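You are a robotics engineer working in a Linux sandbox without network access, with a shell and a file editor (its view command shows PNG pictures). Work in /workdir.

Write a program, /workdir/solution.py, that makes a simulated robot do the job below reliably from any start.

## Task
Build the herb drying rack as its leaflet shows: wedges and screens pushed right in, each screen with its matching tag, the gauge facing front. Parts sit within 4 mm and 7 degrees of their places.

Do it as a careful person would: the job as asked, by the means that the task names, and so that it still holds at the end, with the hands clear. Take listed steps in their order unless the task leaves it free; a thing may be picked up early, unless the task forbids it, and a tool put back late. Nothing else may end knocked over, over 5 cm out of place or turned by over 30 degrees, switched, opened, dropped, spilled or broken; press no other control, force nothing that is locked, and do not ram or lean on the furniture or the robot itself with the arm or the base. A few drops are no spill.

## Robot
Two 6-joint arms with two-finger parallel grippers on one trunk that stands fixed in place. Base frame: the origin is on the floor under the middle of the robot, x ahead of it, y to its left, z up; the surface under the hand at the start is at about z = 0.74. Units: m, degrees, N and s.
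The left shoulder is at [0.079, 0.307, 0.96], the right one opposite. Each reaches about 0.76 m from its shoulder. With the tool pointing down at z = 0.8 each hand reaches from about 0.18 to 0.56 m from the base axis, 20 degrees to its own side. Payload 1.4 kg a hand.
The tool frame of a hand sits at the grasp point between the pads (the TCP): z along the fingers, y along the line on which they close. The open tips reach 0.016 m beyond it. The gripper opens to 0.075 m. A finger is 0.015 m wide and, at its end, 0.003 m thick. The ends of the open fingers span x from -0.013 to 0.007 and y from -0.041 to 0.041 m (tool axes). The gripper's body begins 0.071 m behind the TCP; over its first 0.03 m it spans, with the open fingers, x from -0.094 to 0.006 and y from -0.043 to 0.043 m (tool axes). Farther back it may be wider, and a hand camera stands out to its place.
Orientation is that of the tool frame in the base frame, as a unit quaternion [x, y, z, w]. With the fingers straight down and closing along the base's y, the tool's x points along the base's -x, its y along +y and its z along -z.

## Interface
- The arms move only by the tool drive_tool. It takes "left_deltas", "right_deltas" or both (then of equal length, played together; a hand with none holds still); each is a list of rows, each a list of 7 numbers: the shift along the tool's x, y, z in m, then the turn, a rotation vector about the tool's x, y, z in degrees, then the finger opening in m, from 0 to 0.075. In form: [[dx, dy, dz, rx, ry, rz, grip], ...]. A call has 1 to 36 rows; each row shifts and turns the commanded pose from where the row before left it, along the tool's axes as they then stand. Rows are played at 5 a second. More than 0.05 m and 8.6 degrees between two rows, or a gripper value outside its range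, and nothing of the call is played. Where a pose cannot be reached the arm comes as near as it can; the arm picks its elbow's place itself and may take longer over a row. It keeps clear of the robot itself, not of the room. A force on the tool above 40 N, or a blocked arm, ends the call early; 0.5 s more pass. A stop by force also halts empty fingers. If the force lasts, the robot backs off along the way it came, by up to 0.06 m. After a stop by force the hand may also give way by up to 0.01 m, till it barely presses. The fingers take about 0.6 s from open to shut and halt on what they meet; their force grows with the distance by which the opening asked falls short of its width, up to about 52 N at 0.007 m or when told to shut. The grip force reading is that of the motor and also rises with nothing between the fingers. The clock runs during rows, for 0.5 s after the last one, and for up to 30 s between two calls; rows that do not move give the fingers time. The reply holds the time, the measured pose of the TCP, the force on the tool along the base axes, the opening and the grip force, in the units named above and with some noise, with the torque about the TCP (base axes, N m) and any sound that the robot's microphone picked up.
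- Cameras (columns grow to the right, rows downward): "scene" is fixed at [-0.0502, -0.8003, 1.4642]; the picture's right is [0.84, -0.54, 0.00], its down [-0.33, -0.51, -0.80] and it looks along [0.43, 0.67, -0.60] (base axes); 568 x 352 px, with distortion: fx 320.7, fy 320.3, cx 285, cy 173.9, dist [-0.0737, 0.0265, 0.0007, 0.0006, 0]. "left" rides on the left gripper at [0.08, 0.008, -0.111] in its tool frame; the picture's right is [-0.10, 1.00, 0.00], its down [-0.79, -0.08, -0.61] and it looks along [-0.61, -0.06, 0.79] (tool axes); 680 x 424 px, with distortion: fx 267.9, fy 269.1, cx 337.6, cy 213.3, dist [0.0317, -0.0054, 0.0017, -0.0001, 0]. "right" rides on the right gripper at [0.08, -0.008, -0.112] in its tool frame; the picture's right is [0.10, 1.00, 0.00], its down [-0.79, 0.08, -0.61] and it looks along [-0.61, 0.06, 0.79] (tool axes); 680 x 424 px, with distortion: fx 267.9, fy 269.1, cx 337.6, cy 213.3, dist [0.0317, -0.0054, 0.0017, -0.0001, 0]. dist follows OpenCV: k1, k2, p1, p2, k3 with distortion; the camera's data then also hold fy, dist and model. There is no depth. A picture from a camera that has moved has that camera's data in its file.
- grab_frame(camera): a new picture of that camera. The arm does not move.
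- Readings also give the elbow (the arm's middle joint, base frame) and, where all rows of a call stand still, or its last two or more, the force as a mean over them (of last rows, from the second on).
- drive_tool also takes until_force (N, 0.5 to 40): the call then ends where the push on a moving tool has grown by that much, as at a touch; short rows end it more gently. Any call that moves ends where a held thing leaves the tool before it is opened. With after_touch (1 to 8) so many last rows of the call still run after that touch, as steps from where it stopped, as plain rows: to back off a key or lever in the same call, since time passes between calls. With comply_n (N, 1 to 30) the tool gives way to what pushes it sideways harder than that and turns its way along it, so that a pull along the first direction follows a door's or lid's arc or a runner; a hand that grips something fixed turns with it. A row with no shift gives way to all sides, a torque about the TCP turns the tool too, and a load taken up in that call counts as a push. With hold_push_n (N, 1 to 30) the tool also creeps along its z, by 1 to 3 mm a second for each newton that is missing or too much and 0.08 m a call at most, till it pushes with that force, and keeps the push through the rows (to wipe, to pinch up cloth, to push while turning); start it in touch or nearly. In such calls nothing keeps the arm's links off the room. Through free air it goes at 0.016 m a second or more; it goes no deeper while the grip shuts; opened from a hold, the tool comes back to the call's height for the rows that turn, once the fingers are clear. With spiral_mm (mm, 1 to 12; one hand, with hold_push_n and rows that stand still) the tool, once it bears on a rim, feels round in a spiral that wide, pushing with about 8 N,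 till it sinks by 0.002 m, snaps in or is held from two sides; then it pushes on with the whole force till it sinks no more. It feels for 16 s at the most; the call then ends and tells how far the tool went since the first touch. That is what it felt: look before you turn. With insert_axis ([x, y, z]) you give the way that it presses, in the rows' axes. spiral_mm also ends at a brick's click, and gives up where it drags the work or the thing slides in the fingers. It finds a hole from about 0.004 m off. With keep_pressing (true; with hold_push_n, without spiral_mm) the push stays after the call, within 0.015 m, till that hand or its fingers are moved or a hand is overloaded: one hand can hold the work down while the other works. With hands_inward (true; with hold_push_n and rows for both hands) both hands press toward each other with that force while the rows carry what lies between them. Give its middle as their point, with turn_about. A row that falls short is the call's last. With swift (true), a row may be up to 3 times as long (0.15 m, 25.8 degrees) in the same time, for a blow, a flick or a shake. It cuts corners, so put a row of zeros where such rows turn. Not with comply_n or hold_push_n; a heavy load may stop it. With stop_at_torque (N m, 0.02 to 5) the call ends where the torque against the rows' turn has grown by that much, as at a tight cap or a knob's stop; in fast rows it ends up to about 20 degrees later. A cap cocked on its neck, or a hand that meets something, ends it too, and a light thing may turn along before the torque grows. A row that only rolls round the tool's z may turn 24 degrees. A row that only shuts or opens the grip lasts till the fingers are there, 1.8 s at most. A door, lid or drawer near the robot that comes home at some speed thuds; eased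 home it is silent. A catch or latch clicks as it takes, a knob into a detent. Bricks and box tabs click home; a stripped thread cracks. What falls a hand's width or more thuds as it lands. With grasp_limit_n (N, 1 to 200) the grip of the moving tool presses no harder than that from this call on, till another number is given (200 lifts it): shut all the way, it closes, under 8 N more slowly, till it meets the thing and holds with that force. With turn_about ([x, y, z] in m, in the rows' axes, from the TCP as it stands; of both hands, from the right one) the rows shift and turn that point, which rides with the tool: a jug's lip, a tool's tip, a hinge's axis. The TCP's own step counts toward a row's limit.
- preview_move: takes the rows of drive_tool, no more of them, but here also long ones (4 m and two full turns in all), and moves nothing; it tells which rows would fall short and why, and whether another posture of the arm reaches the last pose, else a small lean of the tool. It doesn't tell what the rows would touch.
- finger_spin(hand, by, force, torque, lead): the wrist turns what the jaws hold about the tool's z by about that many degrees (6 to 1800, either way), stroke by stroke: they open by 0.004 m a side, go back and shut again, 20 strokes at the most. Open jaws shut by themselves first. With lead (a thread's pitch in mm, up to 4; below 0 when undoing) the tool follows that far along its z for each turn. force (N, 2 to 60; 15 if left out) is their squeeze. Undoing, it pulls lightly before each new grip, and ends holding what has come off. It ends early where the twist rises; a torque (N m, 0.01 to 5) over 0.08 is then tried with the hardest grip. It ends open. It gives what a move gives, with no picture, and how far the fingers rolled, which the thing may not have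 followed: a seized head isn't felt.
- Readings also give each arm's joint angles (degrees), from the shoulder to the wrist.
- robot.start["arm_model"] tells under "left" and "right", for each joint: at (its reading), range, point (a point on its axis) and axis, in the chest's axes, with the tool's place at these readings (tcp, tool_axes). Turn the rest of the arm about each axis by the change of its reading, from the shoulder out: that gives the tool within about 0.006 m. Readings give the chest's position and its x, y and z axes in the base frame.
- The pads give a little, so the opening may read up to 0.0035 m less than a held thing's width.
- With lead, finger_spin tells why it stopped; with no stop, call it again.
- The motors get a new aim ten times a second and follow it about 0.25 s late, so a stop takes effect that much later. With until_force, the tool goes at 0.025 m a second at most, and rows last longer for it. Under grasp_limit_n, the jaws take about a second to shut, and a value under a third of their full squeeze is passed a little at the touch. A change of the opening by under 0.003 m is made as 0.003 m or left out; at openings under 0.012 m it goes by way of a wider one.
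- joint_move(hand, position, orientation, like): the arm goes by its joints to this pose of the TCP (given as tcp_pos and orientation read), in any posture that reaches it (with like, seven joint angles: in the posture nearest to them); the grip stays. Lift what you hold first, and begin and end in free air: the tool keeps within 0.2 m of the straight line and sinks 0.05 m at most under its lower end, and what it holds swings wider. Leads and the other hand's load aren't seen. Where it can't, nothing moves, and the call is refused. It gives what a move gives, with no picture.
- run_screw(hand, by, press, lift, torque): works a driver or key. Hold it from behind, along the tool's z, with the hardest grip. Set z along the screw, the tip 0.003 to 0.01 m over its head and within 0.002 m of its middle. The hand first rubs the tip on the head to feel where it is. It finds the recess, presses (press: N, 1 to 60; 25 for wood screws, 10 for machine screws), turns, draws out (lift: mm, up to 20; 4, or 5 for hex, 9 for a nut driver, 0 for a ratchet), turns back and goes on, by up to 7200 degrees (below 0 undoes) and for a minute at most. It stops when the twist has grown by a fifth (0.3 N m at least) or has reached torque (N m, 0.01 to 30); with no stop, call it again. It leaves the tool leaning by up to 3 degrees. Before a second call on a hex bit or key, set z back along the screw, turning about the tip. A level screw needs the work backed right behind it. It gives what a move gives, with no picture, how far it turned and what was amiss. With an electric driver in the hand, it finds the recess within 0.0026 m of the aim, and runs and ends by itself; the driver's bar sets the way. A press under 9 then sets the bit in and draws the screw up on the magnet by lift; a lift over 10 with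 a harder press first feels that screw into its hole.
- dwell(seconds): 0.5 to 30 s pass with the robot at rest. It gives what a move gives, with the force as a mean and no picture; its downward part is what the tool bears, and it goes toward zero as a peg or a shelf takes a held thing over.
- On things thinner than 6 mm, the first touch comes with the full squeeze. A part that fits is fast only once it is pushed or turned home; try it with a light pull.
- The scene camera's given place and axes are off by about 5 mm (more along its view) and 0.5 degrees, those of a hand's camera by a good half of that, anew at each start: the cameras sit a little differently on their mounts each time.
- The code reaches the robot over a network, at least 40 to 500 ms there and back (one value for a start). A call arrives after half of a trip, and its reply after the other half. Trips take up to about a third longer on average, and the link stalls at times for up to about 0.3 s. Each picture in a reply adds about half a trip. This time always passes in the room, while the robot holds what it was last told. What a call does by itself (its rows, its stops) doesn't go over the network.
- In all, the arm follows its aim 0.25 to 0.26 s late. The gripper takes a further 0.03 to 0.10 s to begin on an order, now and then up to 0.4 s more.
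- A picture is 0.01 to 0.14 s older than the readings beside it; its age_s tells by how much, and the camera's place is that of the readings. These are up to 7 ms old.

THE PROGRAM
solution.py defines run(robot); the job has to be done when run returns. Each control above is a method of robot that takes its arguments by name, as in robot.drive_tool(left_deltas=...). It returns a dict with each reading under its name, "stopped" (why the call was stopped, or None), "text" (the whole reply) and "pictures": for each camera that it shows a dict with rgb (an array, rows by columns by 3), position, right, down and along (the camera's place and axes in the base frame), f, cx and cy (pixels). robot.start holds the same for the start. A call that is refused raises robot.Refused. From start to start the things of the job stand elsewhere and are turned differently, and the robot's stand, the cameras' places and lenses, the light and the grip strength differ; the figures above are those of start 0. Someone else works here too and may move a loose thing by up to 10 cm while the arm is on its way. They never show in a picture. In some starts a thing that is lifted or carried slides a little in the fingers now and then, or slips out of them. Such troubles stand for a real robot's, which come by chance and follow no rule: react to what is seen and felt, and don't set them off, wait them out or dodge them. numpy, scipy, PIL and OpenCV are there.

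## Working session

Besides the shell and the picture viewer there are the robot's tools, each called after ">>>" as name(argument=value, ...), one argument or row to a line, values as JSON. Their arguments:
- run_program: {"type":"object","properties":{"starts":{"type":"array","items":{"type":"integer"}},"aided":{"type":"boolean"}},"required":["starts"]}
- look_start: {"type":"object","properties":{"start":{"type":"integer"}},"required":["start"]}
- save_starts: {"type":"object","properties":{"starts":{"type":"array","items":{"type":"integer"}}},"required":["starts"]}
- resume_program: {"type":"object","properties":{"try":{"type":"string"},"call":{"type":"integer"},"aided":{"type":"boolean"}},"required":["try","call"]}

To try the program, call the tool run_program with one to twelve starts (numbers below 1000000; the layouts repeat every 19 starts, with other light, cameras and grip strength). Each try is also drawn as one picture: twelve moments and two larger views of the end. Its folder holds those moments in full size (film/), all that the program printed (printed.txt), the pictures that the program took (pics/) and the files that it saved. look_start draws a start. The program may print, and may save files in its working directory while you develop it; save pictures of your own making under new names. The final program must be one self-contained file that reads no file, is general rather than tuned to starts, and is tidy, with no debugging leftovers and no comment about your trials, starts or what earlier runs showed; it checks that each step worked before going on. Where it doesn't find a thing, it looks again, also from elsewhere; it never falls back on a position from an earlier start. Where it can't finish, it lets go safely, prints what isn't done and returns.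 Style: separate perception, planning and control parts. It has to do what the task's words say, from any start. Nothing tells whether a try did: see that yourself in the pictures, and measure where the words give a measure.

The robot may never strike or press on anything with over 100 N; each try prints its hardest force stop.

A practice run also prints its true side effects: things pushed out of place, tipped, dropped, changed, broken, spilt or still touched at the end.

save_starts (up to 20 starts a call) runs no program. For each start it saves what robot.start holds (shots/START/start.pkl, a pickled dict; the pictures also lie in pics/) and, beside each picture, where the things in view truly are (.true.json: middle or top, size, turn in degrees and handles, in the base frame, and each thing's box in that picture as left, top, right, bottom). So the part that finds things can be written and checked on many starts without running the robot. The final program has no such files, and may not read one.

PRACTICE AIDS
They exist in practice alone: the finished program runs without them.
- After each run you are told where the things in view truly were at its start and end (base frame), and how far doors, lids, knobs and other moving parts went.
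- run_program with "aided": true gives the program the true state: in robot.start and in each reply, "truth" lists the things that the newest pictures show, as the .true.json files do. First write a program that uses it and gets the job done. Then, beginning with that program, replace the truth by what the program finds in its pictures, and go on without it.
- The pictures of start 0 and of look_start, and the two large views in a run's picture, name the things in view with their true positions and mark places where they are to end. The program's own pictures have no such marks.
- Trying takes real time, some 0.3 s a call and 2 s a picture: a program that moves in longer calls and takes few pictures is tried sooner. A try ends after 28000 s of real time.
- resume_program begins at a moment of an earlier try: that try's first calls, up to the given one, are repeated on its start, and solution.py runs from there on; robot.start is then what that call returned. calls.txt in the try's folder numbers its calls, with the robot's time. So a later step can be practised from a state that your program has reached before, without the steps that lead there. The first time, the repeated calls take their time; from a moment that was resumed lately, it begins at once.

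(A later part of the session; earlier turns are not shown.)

```bash
cd /workdir; cat src/42_picture.py; cat src/44_world.py
```

```text
# ==================================================================================================
# Perception: edges and colours in a picture
# ==================================================================================================

GAMMA = 2.2
DARK_FLOOR = (25 / 255) ** GAMMA
EDGE_BINS = 12
COLOUR_WEIGHT = 0.7
EVIDENCE_UNIT = 1 / 40

# Each paint's hue in degrees and its saturation, each followed by its tolerance.
PAINTS = {
    "teal": (120, 65, 0.2, 0.17), "pine": (29, 9, 0.58, 0.2), "cherry": (22, 6, 0.62, 0.15),
    "walnut": (22, 6, 0.6, 0.15), "red": (7, 8, 0.72, 0.2), "brass": (36, 16, 0.85, 0.24),
    "dial": (40, 120, 0.1, 0.28), "nettle": (86, 22, 0.65, 0.28), "nettle bed": (78, 18, 0.7, 0.3),
    "calendula": (25, 8, 0.92, 0.19), "calendula bed": (25, 8, 0.95, 0.2), "lavender": (295, 35, 0.42, 0.22),
    "lavender bed": (295, 35, 0.42, 0.22), "chamomile": (44, 11, 0.8, 0.26), "chamomile bed": (42, 10, 0.72, 0.28),
}


class Lens:
    """A pinhole camera; pictures are straightened to fit it."""

    def __init__(self, data):
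        self.height, self.width = data["rgb"].shape[:2]
        self.focal, self.middle = data["f"], np.array([data["cx"], data["cy"]])
        actual, ideal = (np.array([[data["f"], 0, data["cx"]], [0, fy, data["cy"]], [0, 0, 1]])
                         for fy in (data.get("fy", data["f"]), data["f"]))
        self.maps = cv2.initUndistortRectifyMap(actual, np.array(data.get("dist", np.zeros(5)), float), None, ideal,
                                                (self.width, self.height), cv2.CV_32FC1)
        self.usable = cv2.erode(self.straighten(np.ones((self.height, self.width), np.float32)), np.ones((9, 9)),
                                borderValue=0) > 0.99

    def straighten(self, image):
        return cv2.remap(image, *self.maps, cv2.INTER_CUBIC)

    def pixels(self, points):
        """The pixels of points in the camera's axes."""
        return points[..., :2] / np.maximum(points[..., 2:], 1e-3) * self.focal + self.middle

    def cells(self, points, step=1):
        """The same as indices into a flattened image, which may be coarser by a step; points out of
        view land on the unusable border."""
        scale = np.float32(self.focal / step) / np.maximum(points[..., 2], np.float32(1e-3))
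        columns, rows = (np.clip(points[..., axis] * scale + np.float32((self.middle[axis] + 0.5) / step), 0, size // step - 1)
                         .astype(np.int32) for axis, size in enumerate((self.width, self.height)))
        return rows * (self.width // step) + columns

    def shows(self, points):
        return self.usable.take(self.cells(points)) & (points[..., 2] > 0.03)

    def rays(self, pixels):
        return np.concatenate([(pixels - self.middle) / self.focal, np.ones(pixels.shape[:-1] + (1,))], -1)


def colour_contrast(change):
    """One number for a relative change of the three colours, with weight on a change of hue."""
    grey = change.mean(-1, keepdims=True)
    return np.sqrt(grey[..., 0] ** 2 + 4 * ((change - grey) ** 2).sum(-1))


def edge_strength(contrast):
    return np.clip((contrast - 0.04) / 0.2, 0, 1)


def direction_bins(normal_u, normal_v):
    slopes = normal_v / (np.abs(normal_u) + np.float32(1e-12)) * np.sign(normal_u + np.float32(1e-20))
    return (np.arctan(slopes) * np.float32(EDGE_BINS / np.pi) + np.float32(EDGE_BINS + 0.5)).astype(np.int32) % EDGE_BINS


def map_step(sigma):
    """By how much a map with this blur may be coarser than the picture."""
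    return 1 if sigma <= 2 else 2 if sigma <= 4 else 4


def coarser(image, step):
    size = image.shape[1] // step, image.shape[0] // step
    return cv2.resize(image[:size[1] * step, :size[0] * step].astype(np.float32), size, interpolation=cv2.INTER_AREA)


def blurred(image, sigma, step):
    """A blurred copy of an image, coarser by a step."""
    working = map_step(sigma)
    result = cv2.GaussianBlur(coarser(image, working), (0, 0), sigma / working)
    return cv2.resize(result, (image.shape[1] // step, image.shape[0] // step))


def packed(evidence):
    return np.clip(np.rint(evidence / EVIDENCE_UNIT), -127, 127).astype(np.int8)


class Picture:
    """A hand camera's picture.  pose is where it was taken from, free marks what the arms don't hide."""

    def __init__(self, rgb, lens, arm, free):
        self.lens, self.arm, self.free = lens, arm, free
        self.light = np.maximum(lens.straighten((rgb.astype(np.float32) / 255) ** GAMMA), 0)
        self.pose = arm.camera.pose
        self.matched, self.fits = False, {}
        self._maps = {}

    def edge_offsets(self, pixels, normals, sigma):
        """How far across from each pixel the picture has an edge, and how sure that is (0 to 1)."""
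        across = np.arange(-int(3 * sigma) - 2, int(3 * sigma) + 2.1, 0.5)
        along = np.linspace(-2, 2, 3)
        grid = (pixels[:, None, None] + across[:, None, None] * normals[:, None, None]
                + along[:, None] * (normals[:, ::-1] * (-1, 1))[:, None, None]).astype(np.float32)
        grid = grid.reshape(len(pixels), -1, 2)
        profile = cv2.remap(self.light, grid, None, cv2.INTER_LINEAR, borderMode=cv2.BORDER_REPLICATE)
        profile = profile.reshape(len(pixels), len(across), len(along), 3).mean(2)
        level = profile.mean((1, 2), keepdims=True) + DARK_FLOOR
        contrast = colour_contrast((profile[:, 4:] - profile[:, :-4]) / level / GAMMA)
        before, here, after = contrast[:, :-2], contrast[:, 1:-1], contrast[:, 2:]
        peak = (here >= before) & (here > after)
        places = across[3:-3] + peak * 0.25 * (before - after) / np.minimum(before - 2 * here + after, -1e-9)
        weights = peak * edge_strength(here) * np.exp(-0.5 * (places / sigma) ** 2)
        total = weights.sum(1)
        return (weights * places).sum(1) / (total + 1e-9), total / (total + 0.15)

    def shows(self, points):
        """Whether points, in the board's frame, fall on free pixels."""
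        return self.free.take(self.lens.cells(transform(invert(self.pose), points)))

    @cached_property
    def _thin_edges(self):
        """The pixels on thinned edges: their flat indices, strengths and directions."""
        logs = cv2.GaussianBlur(np.log(self.light + DARK_FLOOR) / GAMMA, (0, 0), 0.7)
        grey = logs.mean(2, keepdims=True)
        channels = np.concatenate([grey, 2 * (logs - grey)], 2)
        du, dv = (cv2.Sobel(channels, cv2.CV_32F, *order, scale=0.3) for order in ((1, 0), (0, 1)))
        uu, vv, uv = (np.einsum("ijk,ijk->ij", a, b) for a, b in ((du, du), (dv, dv), (du, dv)))
        contrast, angle = np.sqrt(np.hypot(uu - vv, 2 * uv)), 0.5 * np.arctan2(2 * uv, uu - vv)
        rows, columns = np.indices(angle.shape, np.float32)
        strength = edge_strength(contrast) * self.free
        for sign in (1, -1):
            beside = cv2.remap(contrast, columns + sign * np.cos(angle), rows + sign * np.sin(angle), cv2.INTER_LINEAR)
            strength[contrast < beside] = 0
        indices = np.flatnonzero(strength)
        return indices, strength.take(indices), angle.take(indices)

    def edge_evidence(self, bins, points, sigma):
        """For points in the camera's axes, the log odds of an edge of some direction near each,
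        against the clutter around."""
        step = map_step(sigma)
        if sigma not in self._maps:
            indices, strength, angle = self._thin_edges
            floor, free, edges, maps = 0.03 / sigma, coarser(self.free, step) > 0.9, np.zeros(self.free.shape, np.float32), []
            for direction in np.arange(EDGE_BINS) * np.pi / EDGE_BINS:
                edges.put(indices, strength * np.exp(11 * (np.cos(2 * (angle - direction)) - 1)))
                near, around = blurred(edges, sigma, step), blurred(edges, 8 + 3 * sigma, step)
                maps.append(packed(np.log((floor + near) / (floor + around)) * free))
            self._maps[sigma] = np.array(maps)
        maps = self._maps[sigma]
        return maps.take(bins * maps[0].size + self.lens.cells(points, step)) * np.float32(EVIDENCE_UNIT)

    @cached_property
    def _hsv(self):
        return cv2.cvtColor(coarser(self.light, 2) ** np.float32(1 / GAMMA), cv2.COLOR_RGB2HSV)

    def paint_evidence(self, paint, points, sigma, spot=False):
        """For points in the camera's axes, from -1 to 1, whether they have a paint's colour.  For a
        mere spot of it, wide stretches of that colour count for little."""
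        step, key = max(2, map_step(sigma)), (paint, sigma, spot)
        if key not in self._maps:
            hue, hue_tolerance, saturation, saturation_tolerance = PAINTS[paint]
            hues, saturations, values = cv2.split(self._hsv)
            off = np.square(np.square(((hues - hue + 180) % 360 - 180) / hue_tolerance))
            off += np.square(np.square((saturations - saturation) / saturation_tolerance))
            evidence = (2 / (1 + off) - 1) * np.clip((values - 0.03) / 0.07, 0, 1) * coarser(self.free, 2)
            evidence[(evidence < 0) & (values > 0.97)] *= 0.2
            if spot:
                evidence -= np.clip(1.5 * blurred(np.maximum(evidence, 0), 16, 1) - 0.4, 0, 1) * (evidence > 0)
            self._maps[key] = packed(blurred(evidence, sigma / 2, step // 2) * (coarser(self.free, step) > 0.9))
        return self._maps[key].take(self.lens.cells(points, step)) * np.float32(EVIDENCE_UNIT)


def edge_geometry(lens, camera, edges):
    """For edge samples in the board's frame: pixels, normals in the picture, how each sample moves
    along its normal with a twist of its body, and pixels per metre across and along the edge."""
    local = edges.moved(invert(camera))
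    depth = np.maximum(local.points[:, 2:], 1e-3)
    slopes = local.points[:, :2] / depth
    tangents = (local.ways[:, :2] - slopes * local.ways[:, 2:]) * lens.focal / depth
    normals = unit(tangents)[:, ::-1] * (-1, 1)
    pushes = np.column_stack([normals, -(normals * slopes).sum(1)]) * lens.focal / depth @ camera[:3, :3].T
    return (lens.pixels(local.points), normals, np.hstack([pushes, np.cross(edges.points, pushes)]),
            length(pushes), length(tangents))


def edge_weights(trust, lines, across_scale, along_pixels):
    """Weights of edge samples, such that a whole line counts no more than its model is worth."""
    weights = trust * np.minimum(along_pixels / 3, 1) / 0.5 ** 2
    line_variance = 0.25 ** 2 + (0.2 * MM * across_scale) ** 2
    return weights / (1 + 0.5 * line_variance * np.bincount(lines, weights)[lines])


def edge_equations(picture, camera, body, edges, sigma):
    """The normal equations for the twist that would lay edges of a body on those of a picture."""
    pixels, normals, rows, across, along = edge_geometry(picture.lens, camera, edges.moved(body.pose))
    offsets, trust = picture.edge_offsets(pixels, normals, sigma)
    weights = edge_weights(trust, edges.labels, across, along * body.shape.spacing) / max(1, sigma) ** 2
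    return (rows.T * weights) @ rows, rows.T @ (weights * offsets)


def applied(matrices, vectors):
    """Each of many matrices times each of many vectors, with the components on the last axis."""
    products = matrices.reshape(-1, vectors.shape[1]).astype(np.float32) @ vectors.T.astype(np.float32)
    return np.swapaxes(products.reshape(len(matrices), -1, len(vectors)), 1, 2)


def match_scores(shape, poses, picture, sigma, hidden=(False, False)):
    """How well a shape, at each of many poses, explains the edges and colours of a picture.  hidden
    marks edge and face samples to leave out.  The more blurred the picture, the fewer samples are used."""
    every = 1 + sigma // 2
    (edges, edges_seen), (faces, faces_seen) = ((samples[::every], (seen & ~np.asarray(out))[:, ::every])
                                                for (samples, seen), out in zip(shape.sketch, hidden))
    placed = invert(picture.pose) @ poses
    views = np.argmax((invert(placed)[:, :3, 3] - shape.centre).astype(np.float32) @ VIEW_DIRECTIONS.T, 1)
    rotations = placed[:, :3, :3]
    carried = np.concatenate([rotations, np.cross(placed[:, :3, 3:], rotations, axis=1)], 2)[:, :2]
    normals = applied(carried, np.hstack([np.cross(edges.points, edges.ways), edges.ways]))
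    points = applied(placed[:, :3], np.pad(edges.points, ((0, 0), (0, 1)), constant_values=1))
    evidence = picture.edge_evidence(direction_bins(normals[..., 0], normals[..., 1]), points, sigma)
    scores = (evidence * edges_seen[views]).mean(1)
    for paint in np.unique(faces.labels):
        painted = faces.labels == paint
        points = applied(placed[:, :3], np.pad(faces.points[painted], ((0, 0), (0, 1)), constant_values=1))
        evidence = picture.paint_evidence(paint, points, sigma, shape.small) * faces_seen[:, painted][views]
        scores += COLOUR_WEIGHT * evidence.sum(1) / len(faces)
    return scores


def climb_peaks(score, samples, widths, sigmas, rng, peaks, size=14, children=60):
    """Finds separate peaks of a score, starting from rows of parameters.  Each peak gets a small
    population that evolves while the pictures are blurred less and less; weak peaks drop out.
    widths are the parameters' rough peak widths.  Returns the best rows and their scores."""
    scores = np.concatenate([score(chunk, sigmas[0]) for chunk in np.array_split(samples, 1 + len(samples) // 1500)])
    seeds = []
    while len(seeds) < peaks and np.isfinite(scores).any():
        seeds.append(samples[scores.argmax()])
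        scores[length((samples - seeds[-1]) / widths) < 1.5] = -np.inf
    groups = np.array(seeds)[:, None] + 0.6 * widths * rng.normal(size=(len(seeds), children, len(widths)))
    groups[:, 0] = seeds
    for number, sigma in enumerate(sigmas):
        scores = score(groups.reshape(-1, len(widths)), sigma).reshape(groups.shape[:2])
        kept = np.argsort(-scores.max(1))[:max(3, int(peaks * 0.85 ** number))]
        best = np.take_along_axis(groups[kept], np.argsort(-scores[kept], 1)[:, :size, None], 1)
        picks = best[np.arange(len(best))[:, None], rng.integers(size, size=(3, len(best), children))]
        trials = (picks[0] + best[:, :1]) / 2 + rng.uniform(0.3, 1.1, picks.shape[1:3] + (1,)) * (picks[1] - picks[2])
        groups = np.concatenate([best, trials], 1)
    return best[:, 0], scores[kept].max(1)


# ==================================================================================================
# Perception: fitting the estimate to pictures
# ==================================================================================================

USUAL_BOARD = shift_mm(445, -40, 752)
BOARD_SPREAD = spread((60, 90, 1), (0.02, 0.02, 5))
SEARCH_ABOVE = 2.5          # pixels of doubt from which edges are no longer matched without a search
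EDGE_SIGMAS = (2.5, 2, 1.6, 1.3, 1, 1, 0.8, 0.8)
GOOD_FIT = 0.35
GOOD_PICTURE = 0.5


def read_tool(reply, side):
    return make_pose(reply[side + "_tcp_pos"], Rotation.from_quat(reply[side + "_orientation"]).as_matrix())


def read_joints(reply, side):
    return solve_joints(invert(ARM_ROOTS[side]) @ read_tool(reply, side))


def hand_hulls(opening):
    """The faces of convex solids that cover a hand's fingers and body."""
    fingers = [(hull + opening / 2 * Y) * (1, side, 1) for hull in FINGER_HULLS for side in (1, -1)]
    return [np.unique(ConvexHull(points).equations.round(6), axis=0) - (0, 0, 0, 0.7 * MM)
            for points in [box_corners(HAND_BODY), *fingers]]


@dataclass
class Fit:
    """How a body's expected look agrees with a picture; extent is its visible edges in pixels."""
    edges: float
    colour: float
    extent: float

    @property
    def score(self):
        return self.edges + 0.4 * self.colour

    @staticmethod
    def joined(fits):
        extent = sum(fit.extent for fit in fits)
        edges, colour = sum(np.array([fit.edges, fit.colour]) * fit.extent for fit in fits) / max(extent, 1)
        return Fit(edges, colour, extent)


class Sight:
    """Everything that can hide something from an arm's camera, as it stands at one moment."""

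    def __init__(self, world, arm):
        self.lens, self.mount = world.lenses[arm], arm.camera.value
        self.bodies = [(body.shape, invert(body.pose)) for body in world.bodies if body.known]
        other = world.other_arm(arm)
        self.own_hulls, self.other_hulls = hand_hulls(arm.opening), hand_hulls(other.opening)
        self.other_tool = other.pose
        behind_hand = (SPHERE_LINKS != 6) | (SPHERE_RADII != HAND_BODY_SPHERE)
        self.spheres = sphere_centres(other.links_at(other.joints))[behind_hand], SPHERE_RADII[behind_hand]

    def behind_arms(self, camera, points):
        hidden = spheres_hide(camera[:3, 3], points, *self.spheres)
        for tool, hulls in ((camera @ invert(self.mount), self.own_hulls), (self.other_tool, self.other_hulls)):
            eye, local = place_of(invert(tool), camera[:3, 3]), transform(invert(tool), points)
            for planes in hulls:
                hidden |= hull_hides(eye, local, planes)
        return hidden

    def behind_bodies(self, camera, points):
        points, hidden = points + 1.5 * MM * unit(camera[:3, 3] - points), np.zeros(len(points), bool)
        for shape, back in self.bodies:
            eye, local = place_of(back, camera[:3, 3]), transform(back, points)
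            near = boxes_hide(eye, local, shape.bounds) & ~hidden
            hidden[near] = boxes_hide(eye, local[near], shape.boxes)
        return hidden

    def sees(self, camera, points, free=None):
        """Which points are in view; a picture's free pixels may stand in for the arms."""
        local = transform(invert(camera), points)
        seen = self.lens.shows(local)
        if seen.any():
            seen[seen] = ~self.behind_arms(camera, points[seen]) if free is None else free.take(self.lens.cells(local[seen]))
            seen[seen] = ~self.behind_bodies(camera, points[seen])
        return seen

    def visible(self, camera, body, samples, free=None):
        return samples[self.sees(camera, transform(body.pose, samples.lifted()), free)]

    def free_pixels(self, camera):
        lens = self.lens
        grid = np.stack(np.meshgrid(np.arange(1.5, lens.width, 4), np.arange(1.5, lens.height, 4)), -1)
        hidden = self.behind_arms(camera, transform(camera, lens.rays(grid).reshape(-1, 3))).reshape(grid.shape[:2])
        hidden = cv2.resize(hidden.astype(np.uint8), (lens.width, lens.height), interpolation=cv2.INTER_NEAREST)
        return lens.usable & (hidden == 0)


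class World:
    """What is believed about the robot and the things, and how pictures improve that."""

    def __init__(self, start):
        self.estimate = Estimate()
        self.rng = np.random.default_rng(0)
        self.robot = self.estimate.add(Frame(None, invert(USUAL_BOARD)), np.zeros(6))
        self.estimate.loosen(self.robot, BOARD_SPREAD, np.eye(4))
        self.arms, self.lenses = [Arm(side, self.robot) for side in SIDES], {}
        for arm in self.arms:
            data = start["pictures"][arm.side]
            axes = Rotation.from_matrix(np.column_stack([data["right"], data["down"], data["along"]])).as_matrix()
            arm.camera.value = invert(read_tool(start, arm.side)) @ make_pose(data["position"], axes)
            arm.joints = read_joints(start, arm.side)
            self.estimate.add(arm.parent, ROOT_ERROR_SPREAD)
            self.estimate.add(arm, JOINT_ERROR_SPREAD)
            self.estimate.add(arm.camera, CAMERA_ERROR_SPREAD)
            self.lenses[arm] = Lens(data)
        self.board = Body("work board", board_shape())
        self.bodies = [self.board]
        self.base = self.add(Body("rack base", base_shape(), None, BASE_PLACE), spread((0.7, 0.7, 0.1), (0, 0, 0.2)))
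        self.searching = True           # whether there may be parts in places that aren't known
        self.seats = leaflet_seats()
        self.parts = [self.add(Part(seat.kind), np.zeros(6)) for seat in self.seats]
        self.first_belief = self.estimate.values(), self.estimate.covariance.copy()

    def forget(self):
        """Goes back to what was believed before the first picture."""
        self.estimate.apply(self.first_belief[0], np.zeros(self.estimate.size))
        self.estimate.covariance = self.first_belief[1].copy()

    def add(self, body, spreads):
        self.bodies.append(body)
        return self.estimate.add(body, spreads)

    def other_arm(self, arm):
        return next(other for other in self.arms if other is not arm)

    def load_of(self, arm):
        return next((body for body in self.bodies if body.parent is arm), None)

    def picture(self, arm, rgb):
        return Picture(rgb, self.lenses[arm], arm, Sight(self, arm).free_pixels(arm.camera.pose))

    def fit_of(self, picture, body, sight=None):
        sight, camera = sight or Sight(self, picture.arm), picture.pose
        edges, faces = (sight.visible(camera, body, samples, picture.free).moved(body.pose)
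                        for samples in (body.shape.edges, body.shape.sketch[1][0]))
        if len(edges) < 8:
            return Fit(0.0, 0.0, 0.0)
        _, normals, _, _, along = edge_geometry(picture.lens, camera, edges)
        bins = direction_bins(normals[:, 0], normals[:, 1])
        evidence = picture.edge_evidence(bins, transform(invert(camera), edges.points), 1)
        colour = sum(picture.paint_evidence(paint, transform(invert(camera), faces.points[faces.labels == paint]), 1).sum()
                     for paint in np.unique(faces.labels))
        return Fit(evidence @ along / along.sum(), colour / max(len(faces), 5), along.sum() * body.shape.spacing)

    def _doubt(self, arm, edges, covariance):
        """By how many pixels edges may lie from where they are expected, at one standard deviation."""
        rows = edge_geometry(self.lenses[arm], arm.camera.pose, edges)[2]
        return float(np.sqrt(np.percentile(((rows @ covariance) * rows).sum(1), 80)))

    def _search(self, picture, sight, bodies, covariance, doubt):
        """The move, in the board's frame, that best lays a rigid group of bodies on a picture."""
        picture.pose, axes = picture.arm.camera.pose, make_pose(bodies[0].centre)
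        mapping = adjoint(invert(axes))
        root = np.linalg.cholesky(mapping @ covariance @ mapping.T + 1e-12 * np.eye(6))
        placed = [(body.shape, invert(axes) @ body.pose,
                   [sight.behind_bodies(picture.pose, transform(body.pose, samples.lifted())) for samples, _ in body.shape.sketch])
                  for body in bodies]
        gain = 400 if bodies[0] is self.board else 50 / bodies[0].shape.radius

        def score(rows, sigma):
            changes = axes @ twist_pose(rows @ root.T)
            fit = sum(match_scores(shape, changes @ pose, picture, sigma, hidden) * shape.radius for shape, pose, hidden in placed)
            return gain * fit - 0.5 * (rows ** 2).sum(1)

        sigmas = [sigma for sigma in (16, 8, 4, 2) if sigma < max(doubt, 5) for _ in range(4)]
        samples = self.rng.normal(size=(30 * len(sigmas) ** 2, 6))
        best = climb_peaks(score, samples, np.full(6, 0.8), sigmas + [2, 2], self.rng, 2 * len(sigmas) - 4)[0][0]
        return axes @ twist_pose(root @ best) @ invert(axes)

    def _rough_fit(self, picture, sight, bodies, values, correction, forced):
        """Searches for a group of bodies, led by the first, if its place in the picture is in doubt;
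        returns the new correction."""
        arm, estimate, frame = picture.arm, self.estimate, bodies[0]
        edges = [sight.visible(arm.camera.pose, body, body.shape.sketch[0][0]).moved(body.pose) for body in bodies]
        bodies, edges = [b for b, e in zip(bodies, edges) if len(e) > 15 or b is self.board], Samples.joined(edges)
        if not bodies or len(edges) < 15:
            return correction
        unknowns = slice(0, estimate.size) if frame is self.board else frame.slot
        prior = estimate.covariance[unknowns, unknowns]
        jacobian = estimate.relative_jacobian(frame, arm.camera)[:, unknowns]
        covariance = jacobian @ prior @ jacobian.T
        doubt = self._doubt(arm, edges, covariance)
        if doubt < SEARCH_ABOVE and not forced:
            return correction
        change = self._search(picture, sight, bodies, covariance * (4 if forced else 1), doubt)
        wanted, correction = invert(arm.camera.pose) @ change @ frame.pose, correction.copy()
        for _ in range(4):
            jacobian = estimate.relative_jacobian(frame, arm.camera, frame.pose)[:, unknowns]
            missing = pose_twist(invert(frame.pose) @ arm.camera.pose @ wanted) + jacobian @ correction[unknowns]
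            correction[unknowns] = prior @ jacobian.T @ np.linalg.solve(jacobian @ prior @ jacobian.T + 1e-10 * np.eye(6), missing)
            estimate.apply(values, correction)
        return correction

    def _fit_edges(self, picture, bodies, forced):
        """Moves all unknowns to where the bodies' edges lie on the picture's; returns their covariance."""
        arm, estimate = picture.arm, self.estimate
        values, correction, sight = estimate.values(), np.zeros(estimate.size), Sight(self, arm)
        for body in bodies:
            group = [b for b in bodies if not isinstance(b.parent, Arm)] if body is self.board else [body]
            correction = self._rough_fit(picture, sight, group, values, correction, forced and body is self.board)
        for step, sigma in enumerate(EDGE_SIGMAS):
            if step % 4 == 0:
                sight = Sight(self, arm)
                seen = [(body, sight.visible(arm.camera.pose, body, body.shape.edges)) for body in bodies]
            information, pull = np.zeros((estimate.size, estimate.size)), np.zeros(estimate.size)
            for body, edges in seen:
                if len(edges) >= 8:
                    matrix, vector = edge_equations(picture, arm.camera.pose, body, edges, sigma)
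                    jacobian = estimate.relative_jacobian(body, arm.camera)
                    information += jacobian.T @ matrix @ jacobian
                    pull += jacobian.T @ vector
            covariance = estimate.narrowed(information)
            correction = covariance @ (pull + information @ correction)
            estimate.apply(values, correction)
        picture.pose = arm.camera.pose
        return covariance

    def fuse(self, picture):
        """Improves the estimate with a new picture.  Bodies that aren't where they were thought to be
        are left out.  Sets picture.fits, and returns whether the picture could be matched at all."""
        values, bodies = self.estimate.values(), [body for body in self.bodies if body.known]
        forced = False
        for _ in range(4):
            covariance = self._fit_edges(picture, bodies, forced)
            sight = Sight(self, picture.arm)
            fits = {body: self.fit_of(picture, body, sight) for body in bodies}
            picture.fits.update(fits)
            matched = Fit.joined(fits.values()).edges > GOOD_PICTURE
            astray = [body for body in bodies[1:] if fits[body].extent and fits[body].score < GOOD_FIT]
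            if matched and not astray:
                self.estimate.covariance = covariance
                return True
            self.estimate.apply(values, np.zeros(self.estimate.size))
            if forced and not matched and not astray:
                break
            if matched or forced:
                bodies = [body for body in bodies if body not in astray]
            forced = not matched
        picture.pose = picture.arm.camera.pose
        return False

    def lay_on(self, pictures, part, pose, spreads):
        """Takes a part to lie near a pose, fits it to earlier pictures, and returns how well they show it."""
        axes, row, information = make_pose(place_of(pose, part.shape.centre)), np.zeros(6), np.eye(6)
        root = adjoint(axes) * spreads
        part.parent, part.value, part.known = None, pose, True
        sight = Sight(self, self.arms[0])
        seen = [(picture, sight.visible(picture.pose, part, part.shape.edges, picture.free)) for picture in pictures]
        for sigma in EDGE_SIGMAS:
            information, pull = np.eye(6), -row
            for picture, edges in seen:
                if len(edges) >= 8:
                    matrix, vector = edge_equations(picture, picture.pose, part, edges, sigma)
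                    information, pull = information + root.T @ matrix @ root, pull + root.T @ vector
            row = row + np.linalg.solve(information, pull)
            part.value = axes @ twist_pose(spreads * row) @ invert(axes) @ pose
        self.estimate.reset(part, None, part.value, spreads * np.minimum(0.3 + 2 * np.sqrt(np.diag(np.linalg.inv(information))), 1), axes)
        sight = Sight(self, self.arms[0])
        return Fit.joined([self.fit_of(picture, part, sight) for picture in pictures])
```

```bash
cd /workdir; cat src/50_space.py; cat src/54_views.py
```

```text
# ==================================================================================================
# Planning: clearances and paths
# ==================================================================================================

AMPLE = 40 * MM             # clearances are not told apart beyond this
TRAVEL_CLEARANCE = 15 * MM
TRAVEL_ROOM = 2 * DEG
SELF_CLEARANCE = 15 * MM
STEEPEST_TRAY = 20 * DEG

# The surroundings, with a margin for how they vary: in the board's frame the table, the wall on the
# left and the other things on the right, then the leaning leaflet; in the robot's frame its stand.
TABLE = np.array([block((-260, 900), 3000, (-200, -BOARD_THICKNESS))[0], block(3000, (570, 900), 3000)[0],
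                  block((-200, 300), (-900, -590), (-50, 22))[0]])
LEAFLET = shift_mm(200, -45, -BOARD_THICKNESS) @ turn(Y, 33 * DEG), np.array([block((0, 200), 600, (0, 340))[0]])
UNEXPLORED = np.array([block((-230, 260), 1100, (-50, 60))[0]])
STAND = np.array([block((-100, 175), 860, (775, 848))[0], block((-200, 40), 140, (0, 2000))[0]])

FINGER_SLACK = np.clip(-FINGER_POINTS[:, 2] * 0.03, 0, None)
MOVING_SPHERES = SPHERE_LINKS >= 2
ROOT_SPHERES = np.flatnonzero(SPHERE_LINKS <= 1)
HAND_SPHERES = np.flatnonzero(SPHERE_LINKS == 6)


def hand_spheres(opening):
    """Centres and radii, in the tool's axes, that cover a hand."""
    spheres = ARM_SPHERES[6]
    return (np.vstack([both_fingers(FINGER_POINTS, opening), spheres[:, :3]]),
            np.concatenate([FINGER_SLACK, FINGER_SLACK, spheres[:, 3]]))


def coarse_spheres(arm, joints, opening, load=None):
    """A few spheres that cover an arm, its fingers and what they hold, for each row of joints."""
    links = arm.links_at(joints)
    fingers = both_fingers(np.array([[0, 2, 6], [-8, 5, -14], [-5, 10, -40], [-35, 10, -40], [-70, 12, -58]]) * MM, opening)
    radii = np.tile(np.array([13, 20, 22, 24, 28]) * MM, 2)
    if load is not None:
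        fingers = np.vstack([fingers, transform(load.value, load.shape.probes[::4])])
        radii = np.pad(radii, (0, len(fingers) - len(radii)), constant_values=3 * MM)
    centres = np.concatenate([sphere_centres(links), transform(links[..., 6, :, :], fingers)], -2)
    return centres, np.broadcast_to(np.concatenate([SPHERE_RADII, radii]), centres.shape[:-1])


class Solids:
    """Boxes at their poses, and the clearance of groups of spheres from them."""

    def __init__(self, placed):
        self.items = []
        for pose, boxes in placed:
            corners = transform(pose, box_corners(boxes))
            self.items.append((invert(pose), boxes, corners.min(0), corners.max(0)))

    def clearance(self, centres, radii, limit=AMPLE):
        """centres is groups x spheres x 3; the result has one number, up to a limit, for each group."""
        result = np.full(len(centres), limit)
        lows, highs = centres - radii[:, None], centres + radii[:, None]
        group_lows, group_highs = lows.min(1), highs.max(1)
        for back, boxes, low, high in self.items:
            groups = np.flatnonzero(((group_lows < high + result[:, None]) & (group_highs > low - result[:, None])).all(1))
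            reach = result[groups, None]
            near = lows[groups, :, 2] < high[2] + reach
            for axis in (0, 1):
                near &= (lows[groups, :, axis] < high[axis] + reach) & (highs[groups, :, axis] > low[axis] - reach)
            rows, spheres = np.nonzero(near)
            distances = box_distance(transform(back, centres[groups[rows], spheres]), boxes).min(1) - radii[spheres]
            np.minimum.at(result, groups[rows], distances)
        return result


def sphere_gaps(centres, radii, others, other_radii):
    """The least gap between each group of spheres and other spheres, which may be fixed."""
    squares = ((centres ** 2).sum(-1)[..., None] + (others ** 2).sum(-1)[..., None, :]
               - 2 * centres @ np.swapaxes(others, -1, -2))
    return (np.sqrt(np.maximum(squares, 0)) - radii[..., None] - other_radii).min((-1, -2))


class Space:
    """The room that an arm has.  `moved` maps bodies to other poses than their own, or to None to
    leave them out; `other_joints` are postures of the other arm to keep clear of, if not its own."""

    def __init__(self, world, arm, moved=None, other_joints=None):
        self.arm, self.load = arm, world.load_of(arm)
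        poses = {body: body.pose for body in world.bodies if body.known and not isinstance(body.parent, Arm)}
        poses.update(moved or {})
        placed = [(pose, body.shape.boxes) for body, pose in poses.items() if pose is not None]
        placed += [(np.eye(4), UNEXPLORED)] * world.searching
        self.solids = Solids([(np.eye(4), TABLE), *placed, LEAFLET, (world.robot.pose, STAND)])
        other = world.other_arm(arm)
        other_joints = other.joints[None] if other_joints is None else np.reshape(other_joints, (-1, 6))
        centres, radii = coarse_spheres(other, other_joints, other.opening, world.load_of(other))
        self.others = centres.reshape(-1, 3), radii.ravel()

    def apart(self, joints):
        """The least clearance from the other arm in any of some postures."""
        return sphere_gaps(*coarse_spheres(self.arm, joints, FULL_OPENING, self.load), *self.others).min() - SELF_CLEARANCE

    def clearance(self, joints, opening, load=None, limit=AMPLE):
        """For each row of joints, the least gap of the arm, and of a load given as points in the
        tool's axes, to anything else."""
        links = self.arm.links_at(joints)
        points, radii = hand_spheres(opening)
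        if load is not None:
            points, radii = np.vstack([points, load]), np.pad(radii, (0, len(load)))
        arm_centres = sphere_centres(links)
        between = MOVING_SPHERES & (SPHERE_LINKS < 6)
        centres = np.concatenate([transform(links[:, 6], points), arm_centres[:, between]], 1)
        radii = np.concatenate([radii, SPHERE_RADII[between]])
        gaps = [self.solids.clearance(centres, radii, limit)]
        bulk = np.flatnonzero((radii > 5 * MM) | (np.arange(len(radii)) % 9 == 0))
        gaps.append(sphere_gaps(arm_centres[:, HAND_SPHERES], SPHERE_RADII[HAND_SPHERES],
                                arm_centres[:, ROOT_SPHERES], SPHERE_RADII[ROOT_SPHERES]))
        if len(self.others[0]):
            gaps.append(sphere_gaps(centres[:, bulk], radii[bulk], *self.others) - SELF_CLEARANCE)
            gaps.append(sphere_gaps(arm_centres, SPHERE_RADII, *self.others) - SELF_CLEARANCE)
        return np.min(gaps, 0)


def shortest_checked_path(weights, start, goal, checked_weight, most_checks):
    """The cheapest way through a graph whose weights are only hopeful until they have been checked."""
    weights, checked = weights.copy(), set()
    while len(checked) < most_checks:
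        costs, previous = dijkstra(weights, indices=start, return_predecessors=True)
        if not np.isfinite(costs[goal]):
            break
        path = [goal]
        while path[-1] != start:
            path.append(previous[path[-1]])
        path.reverse()
        unchecked = [edge for edge in zip(path, path[1:]) if edge not in checked]
        if not unchecked:
            return path
        for edge in unchecked:
            checked.add(edge)
            weights[edge] = checked_weight(*edge)
            if np.isinf(weights[edge]):
                break
    return None


JOINT_LEVERS = np.array([0.5, 0.5, 0.45, 0.28, 0.2, 0.12])


def joint_line(start, end, spacing):
    count = 1 + int(length((end - start) * JOINT_LEVERS) / spacing)
    return np.linspace(start, end, count + 1)


def plan_path(world, arm, goal, opening, space=None):
    """Closely spaced joint rows from where an arm is to a goal, with the clearance at each, or None."""
    space, start, part, rng = space or Space(world, arm), arm.joints, world.load_of(arm), world.rng
    load = None if part is None else transform(part.value, part.shape.probes)
    ends = np.array([start, goal])
    end_gaps, end_rooms = space.clearance(ends, opening, load), joint_room(ends)

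    def allowed(joints):
        away = length((joints[:, None] - ends) * JOINT_LEVERS)
        needed = np.minimum((end_gaps - 0.7 * MM - 0.1 * np.minimum(away, 0.01) + 0.15 * np.maximum(away - 0.02, 0)).min(1),
                            TRAVEL_CLEARANCE)
        good = joint_room(joints) >= min(TRAVEL_ROOM, end_rooms.min() - 0.01 * DEG)
        if part is not None and part.kind.level:
            uprights = (arm.links_at(np.vstack([joints, ends]))[:, 6] @ part.value)[:, 2, 2]
            good &= uprights[:-2] >= min(np.cos(STEEPEST_TRAY), uprights[-2:].min() - 0.02)
        if good.any():
            good[good] = space.clearance(joints[good], opening, load) >= needed[good]
        return good

    def weight(i, j):
        line = joint_line(nodes[i], nodes[j], 6 * MM)
        return weights[i, j] if allowed(line[2::6]).all() and allowed(line).all() else np.inf

    tools = arm.links_at(ends)[:, 6]
    escapes = np.array([shifted(tool, distance * way) for tool in tools for way in (Z, -X, -tool[:3, 2])
                        for distance in (0.02, 0.045, 0.08)])
    for count in (0, 60, 200, 500):
        fractions = np.clip(rng.uniform(-0.4, 1.4, count), 0, 1)
        scale = rng.choice([0.03, 0.07, 0.15], (count, 1))
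        vias = shifted(blend(*tools, fractions), scale * (rng.normal(0, 0.6, (count, 3)) + (-0.3, 0, 0.7)))
        vias[:, :3, :3] = turn(Z, rng.normal(0, 2 * scale[:, 0]))[:, :3, :3] @ vias[:, :3, :3]
        loose = start + fractions[:, None] * (goal - start) + 0.6 * scale * rng.normal(size=(count, 6)) / JOINT_LEVERS
        vias = np.vstack([arm.joints_for(escapes), arm.joints_for(vias), loose[::2]])
        nodes = np.vstack([ends, vias[allowed(vias)]])
        weights = length((nodes[:, None] - nodes) * JOINT_LEVERS) ** 1.15 + 0.02
        path = shortest_checked_path(weights, 0, 1, weight, 12 + count)
        if path is not None:
            rows = np.vstack([start, *(joint_line(nodes[i], nodes[j], 3 * MM)[1:] for i, j in zip(path, path[1:]))])
            return rows, space.clearance(rows, opening, load)
    return None


def parking_postures(world, arm, postures):
    """Raised postures of an arm, those first that best keep out of the way of the other arm's postures."""
    rng, count = world.rng, 200
    side = np.sign(ARM_ROOTS[arm.side][1, 3])
    places = rng.uniform((0.18, 0.1, 0.98), (0.36, 0.6, 1.15), (count, 3)) * (1, side, 1)
    tools = aimed_tool(places, side * rng.uniform(-20, 50, count) * DEG, rng.uniform(5, 60, count) * DEG)
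    joints = arm.joints_for(world.robot.pose @ tools)
    good = joint_room(joints) > 2 * TRAVEL_ROOM
    good &= Space(world, arm, other_joints=postures).clearance(joints, arm.opening) > 0.7 * AMPLE
    others = world.other_arm(arm).links_at(postures)[:, 6, :3, 3]
    apart = length(transform(world.robot.pose, places[good])[:, None] - others).min(1)
    return joints[good][np.argsort(0.2 * length((joints[good] - arm.joints) * JOINT_LEVERS) - np.minimum(apart, 0.45))]


# ==================================================================================================
# Planning: where to take pictures from
# ==================================================================================================

VIEW_ROOM = 4 * DEG
VIEW_CLEARANCE = 18 * MM
VIEWS_COMPARED = 24


def point_rows(points):
    """How points shift with a twist about the origin: three rows for each point."""
    return np.vstack([np.hstack([np.eye(3), np.cross(np.eye(3), point).T]) for point in points])


def view_postures(world, arm, space, foci, distances, lowest, shunned):
    """Random free postures whose camera has one of the foci in view, from none of the shunned directions."""
    rng, count = world.rng, 1500
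    focus = foci[rng.integers(len(foci), size=count)]
    outward = focus - arm.parent.pose[:3, 3]
    tools = aimed_tool(np.zeros(3), np.arctan2(outward[:, 1], outward[:, 0]) + rng.normal(0, 50 * DEG, count),
                       rng.uniform(-25, 95, count) * DEG, rng.normal(0, 40 * DEG, count))
    rays = unit(world.lenses[arm].rays(rng.uniform((190, 60), (490, 200), (count, 2))))
    in_tool = transform(arm.camera.value, rays * rng.uniform(*distances, (count, 1)))
    tools[:, :3, 3] = focus - (tools[:, :3, :3] @ in_tool[..., None])[..., 0]
    joints, eyes = arm.joints_for(tools), place_of(tools, arm.camera.value[:3, 3])
    good = (joint_room(joints) > VIEW_ROOM) & (np.minimum(tools[:, 2, 3], eyes[:, 2]) > lowest)
    for eye in shunned:
        good &= (unit(eyes - focus) * unit(eye - focus)).sum(1) < np.cos(25 * DEG)
    joints = joints[good][:12 * VIEWS_COMPARED]
    return joints[space.clearance(joints, arm.opening) > VIEW_CLEARANCE][:VIEWS_COMPARED] if len(joints) else joints


def ranked_views(world, spaces, foci, distances, worth, lowest=0.0, shunned=()):
    """Pairs of an arm and its joints, the most worthwhile first; `spaces` has the room of each arm
    that may move, and worth(arm, sight) rates an arm as it stands."""
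    views = []
    for arm, space in spaces.items():
        sight, present = Sight(world, arm), arm.joints
        for joints in view_postures(world, arm, space, np.reshape(foci, (-1, 3)), distances, lowest, shunned):
            arm.joints = joints
            views.append((worth(arm, sight) * np.exp(-0.25 * length((joints - present) * JOINT_LEVERS)), arm, joints))
            arm.joints = present
    return [(arm, joints) for value, arm, joints in sorted(views, key=lambda view: -view[0]) if value > 0]


def measuring_worth(world, bodies, question):
    """Rates a view by how much it would sharpen some quantities, given as rows over the unknowns."""
    estimate = world.estimate
    before = np.trace(question @ estimate.covariance @ question.T)

    def worth(arm, sight):
        camera, information = arm.camera.pose, np.zeros((estimate.size, estimate.size))
        for body in bodies:
            few = body.shape.sketch[0][0]
            edges = sight.visible(camera, body, few).moved(body.pose)
            if len(edges) >= 8:
                _, _, rows, across, along = edge_geometry(sight.lens, camera, edges)
                share = 0.3 * len(body.shape.edges) / len(few)
                weights = edge_weights(share, edges.labels, across, along * body.shape.spacing)
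                jacobian = estimate.relative_jacobian(body, arm.camera)
                information += jacobian.T @ ((rows.T * weights) @ rows) @ jacobian
        return np.log(before / np.trace(question @ estimate.narrowed(information) @ question.T))

    return worth


def sharpness(sight, camera, points):
    """From 0 to 1, how well a camera shows small things at points on the ground."""
    offsets = camera[:3, 3] - points
    return sight.sees(camera, points) * np.minimum(0.3 / length(offsets), 1) ** 2 * np.clip(1.5 * unit(offsets)[:, 2], 0, 1)


def covering_worth(points, needs):
    """Rates a view by how much it shows of ground that needs looking at."""
    return lambda arm, sight: needs @ sharpness(sight, arm.camera.pose, points)
```

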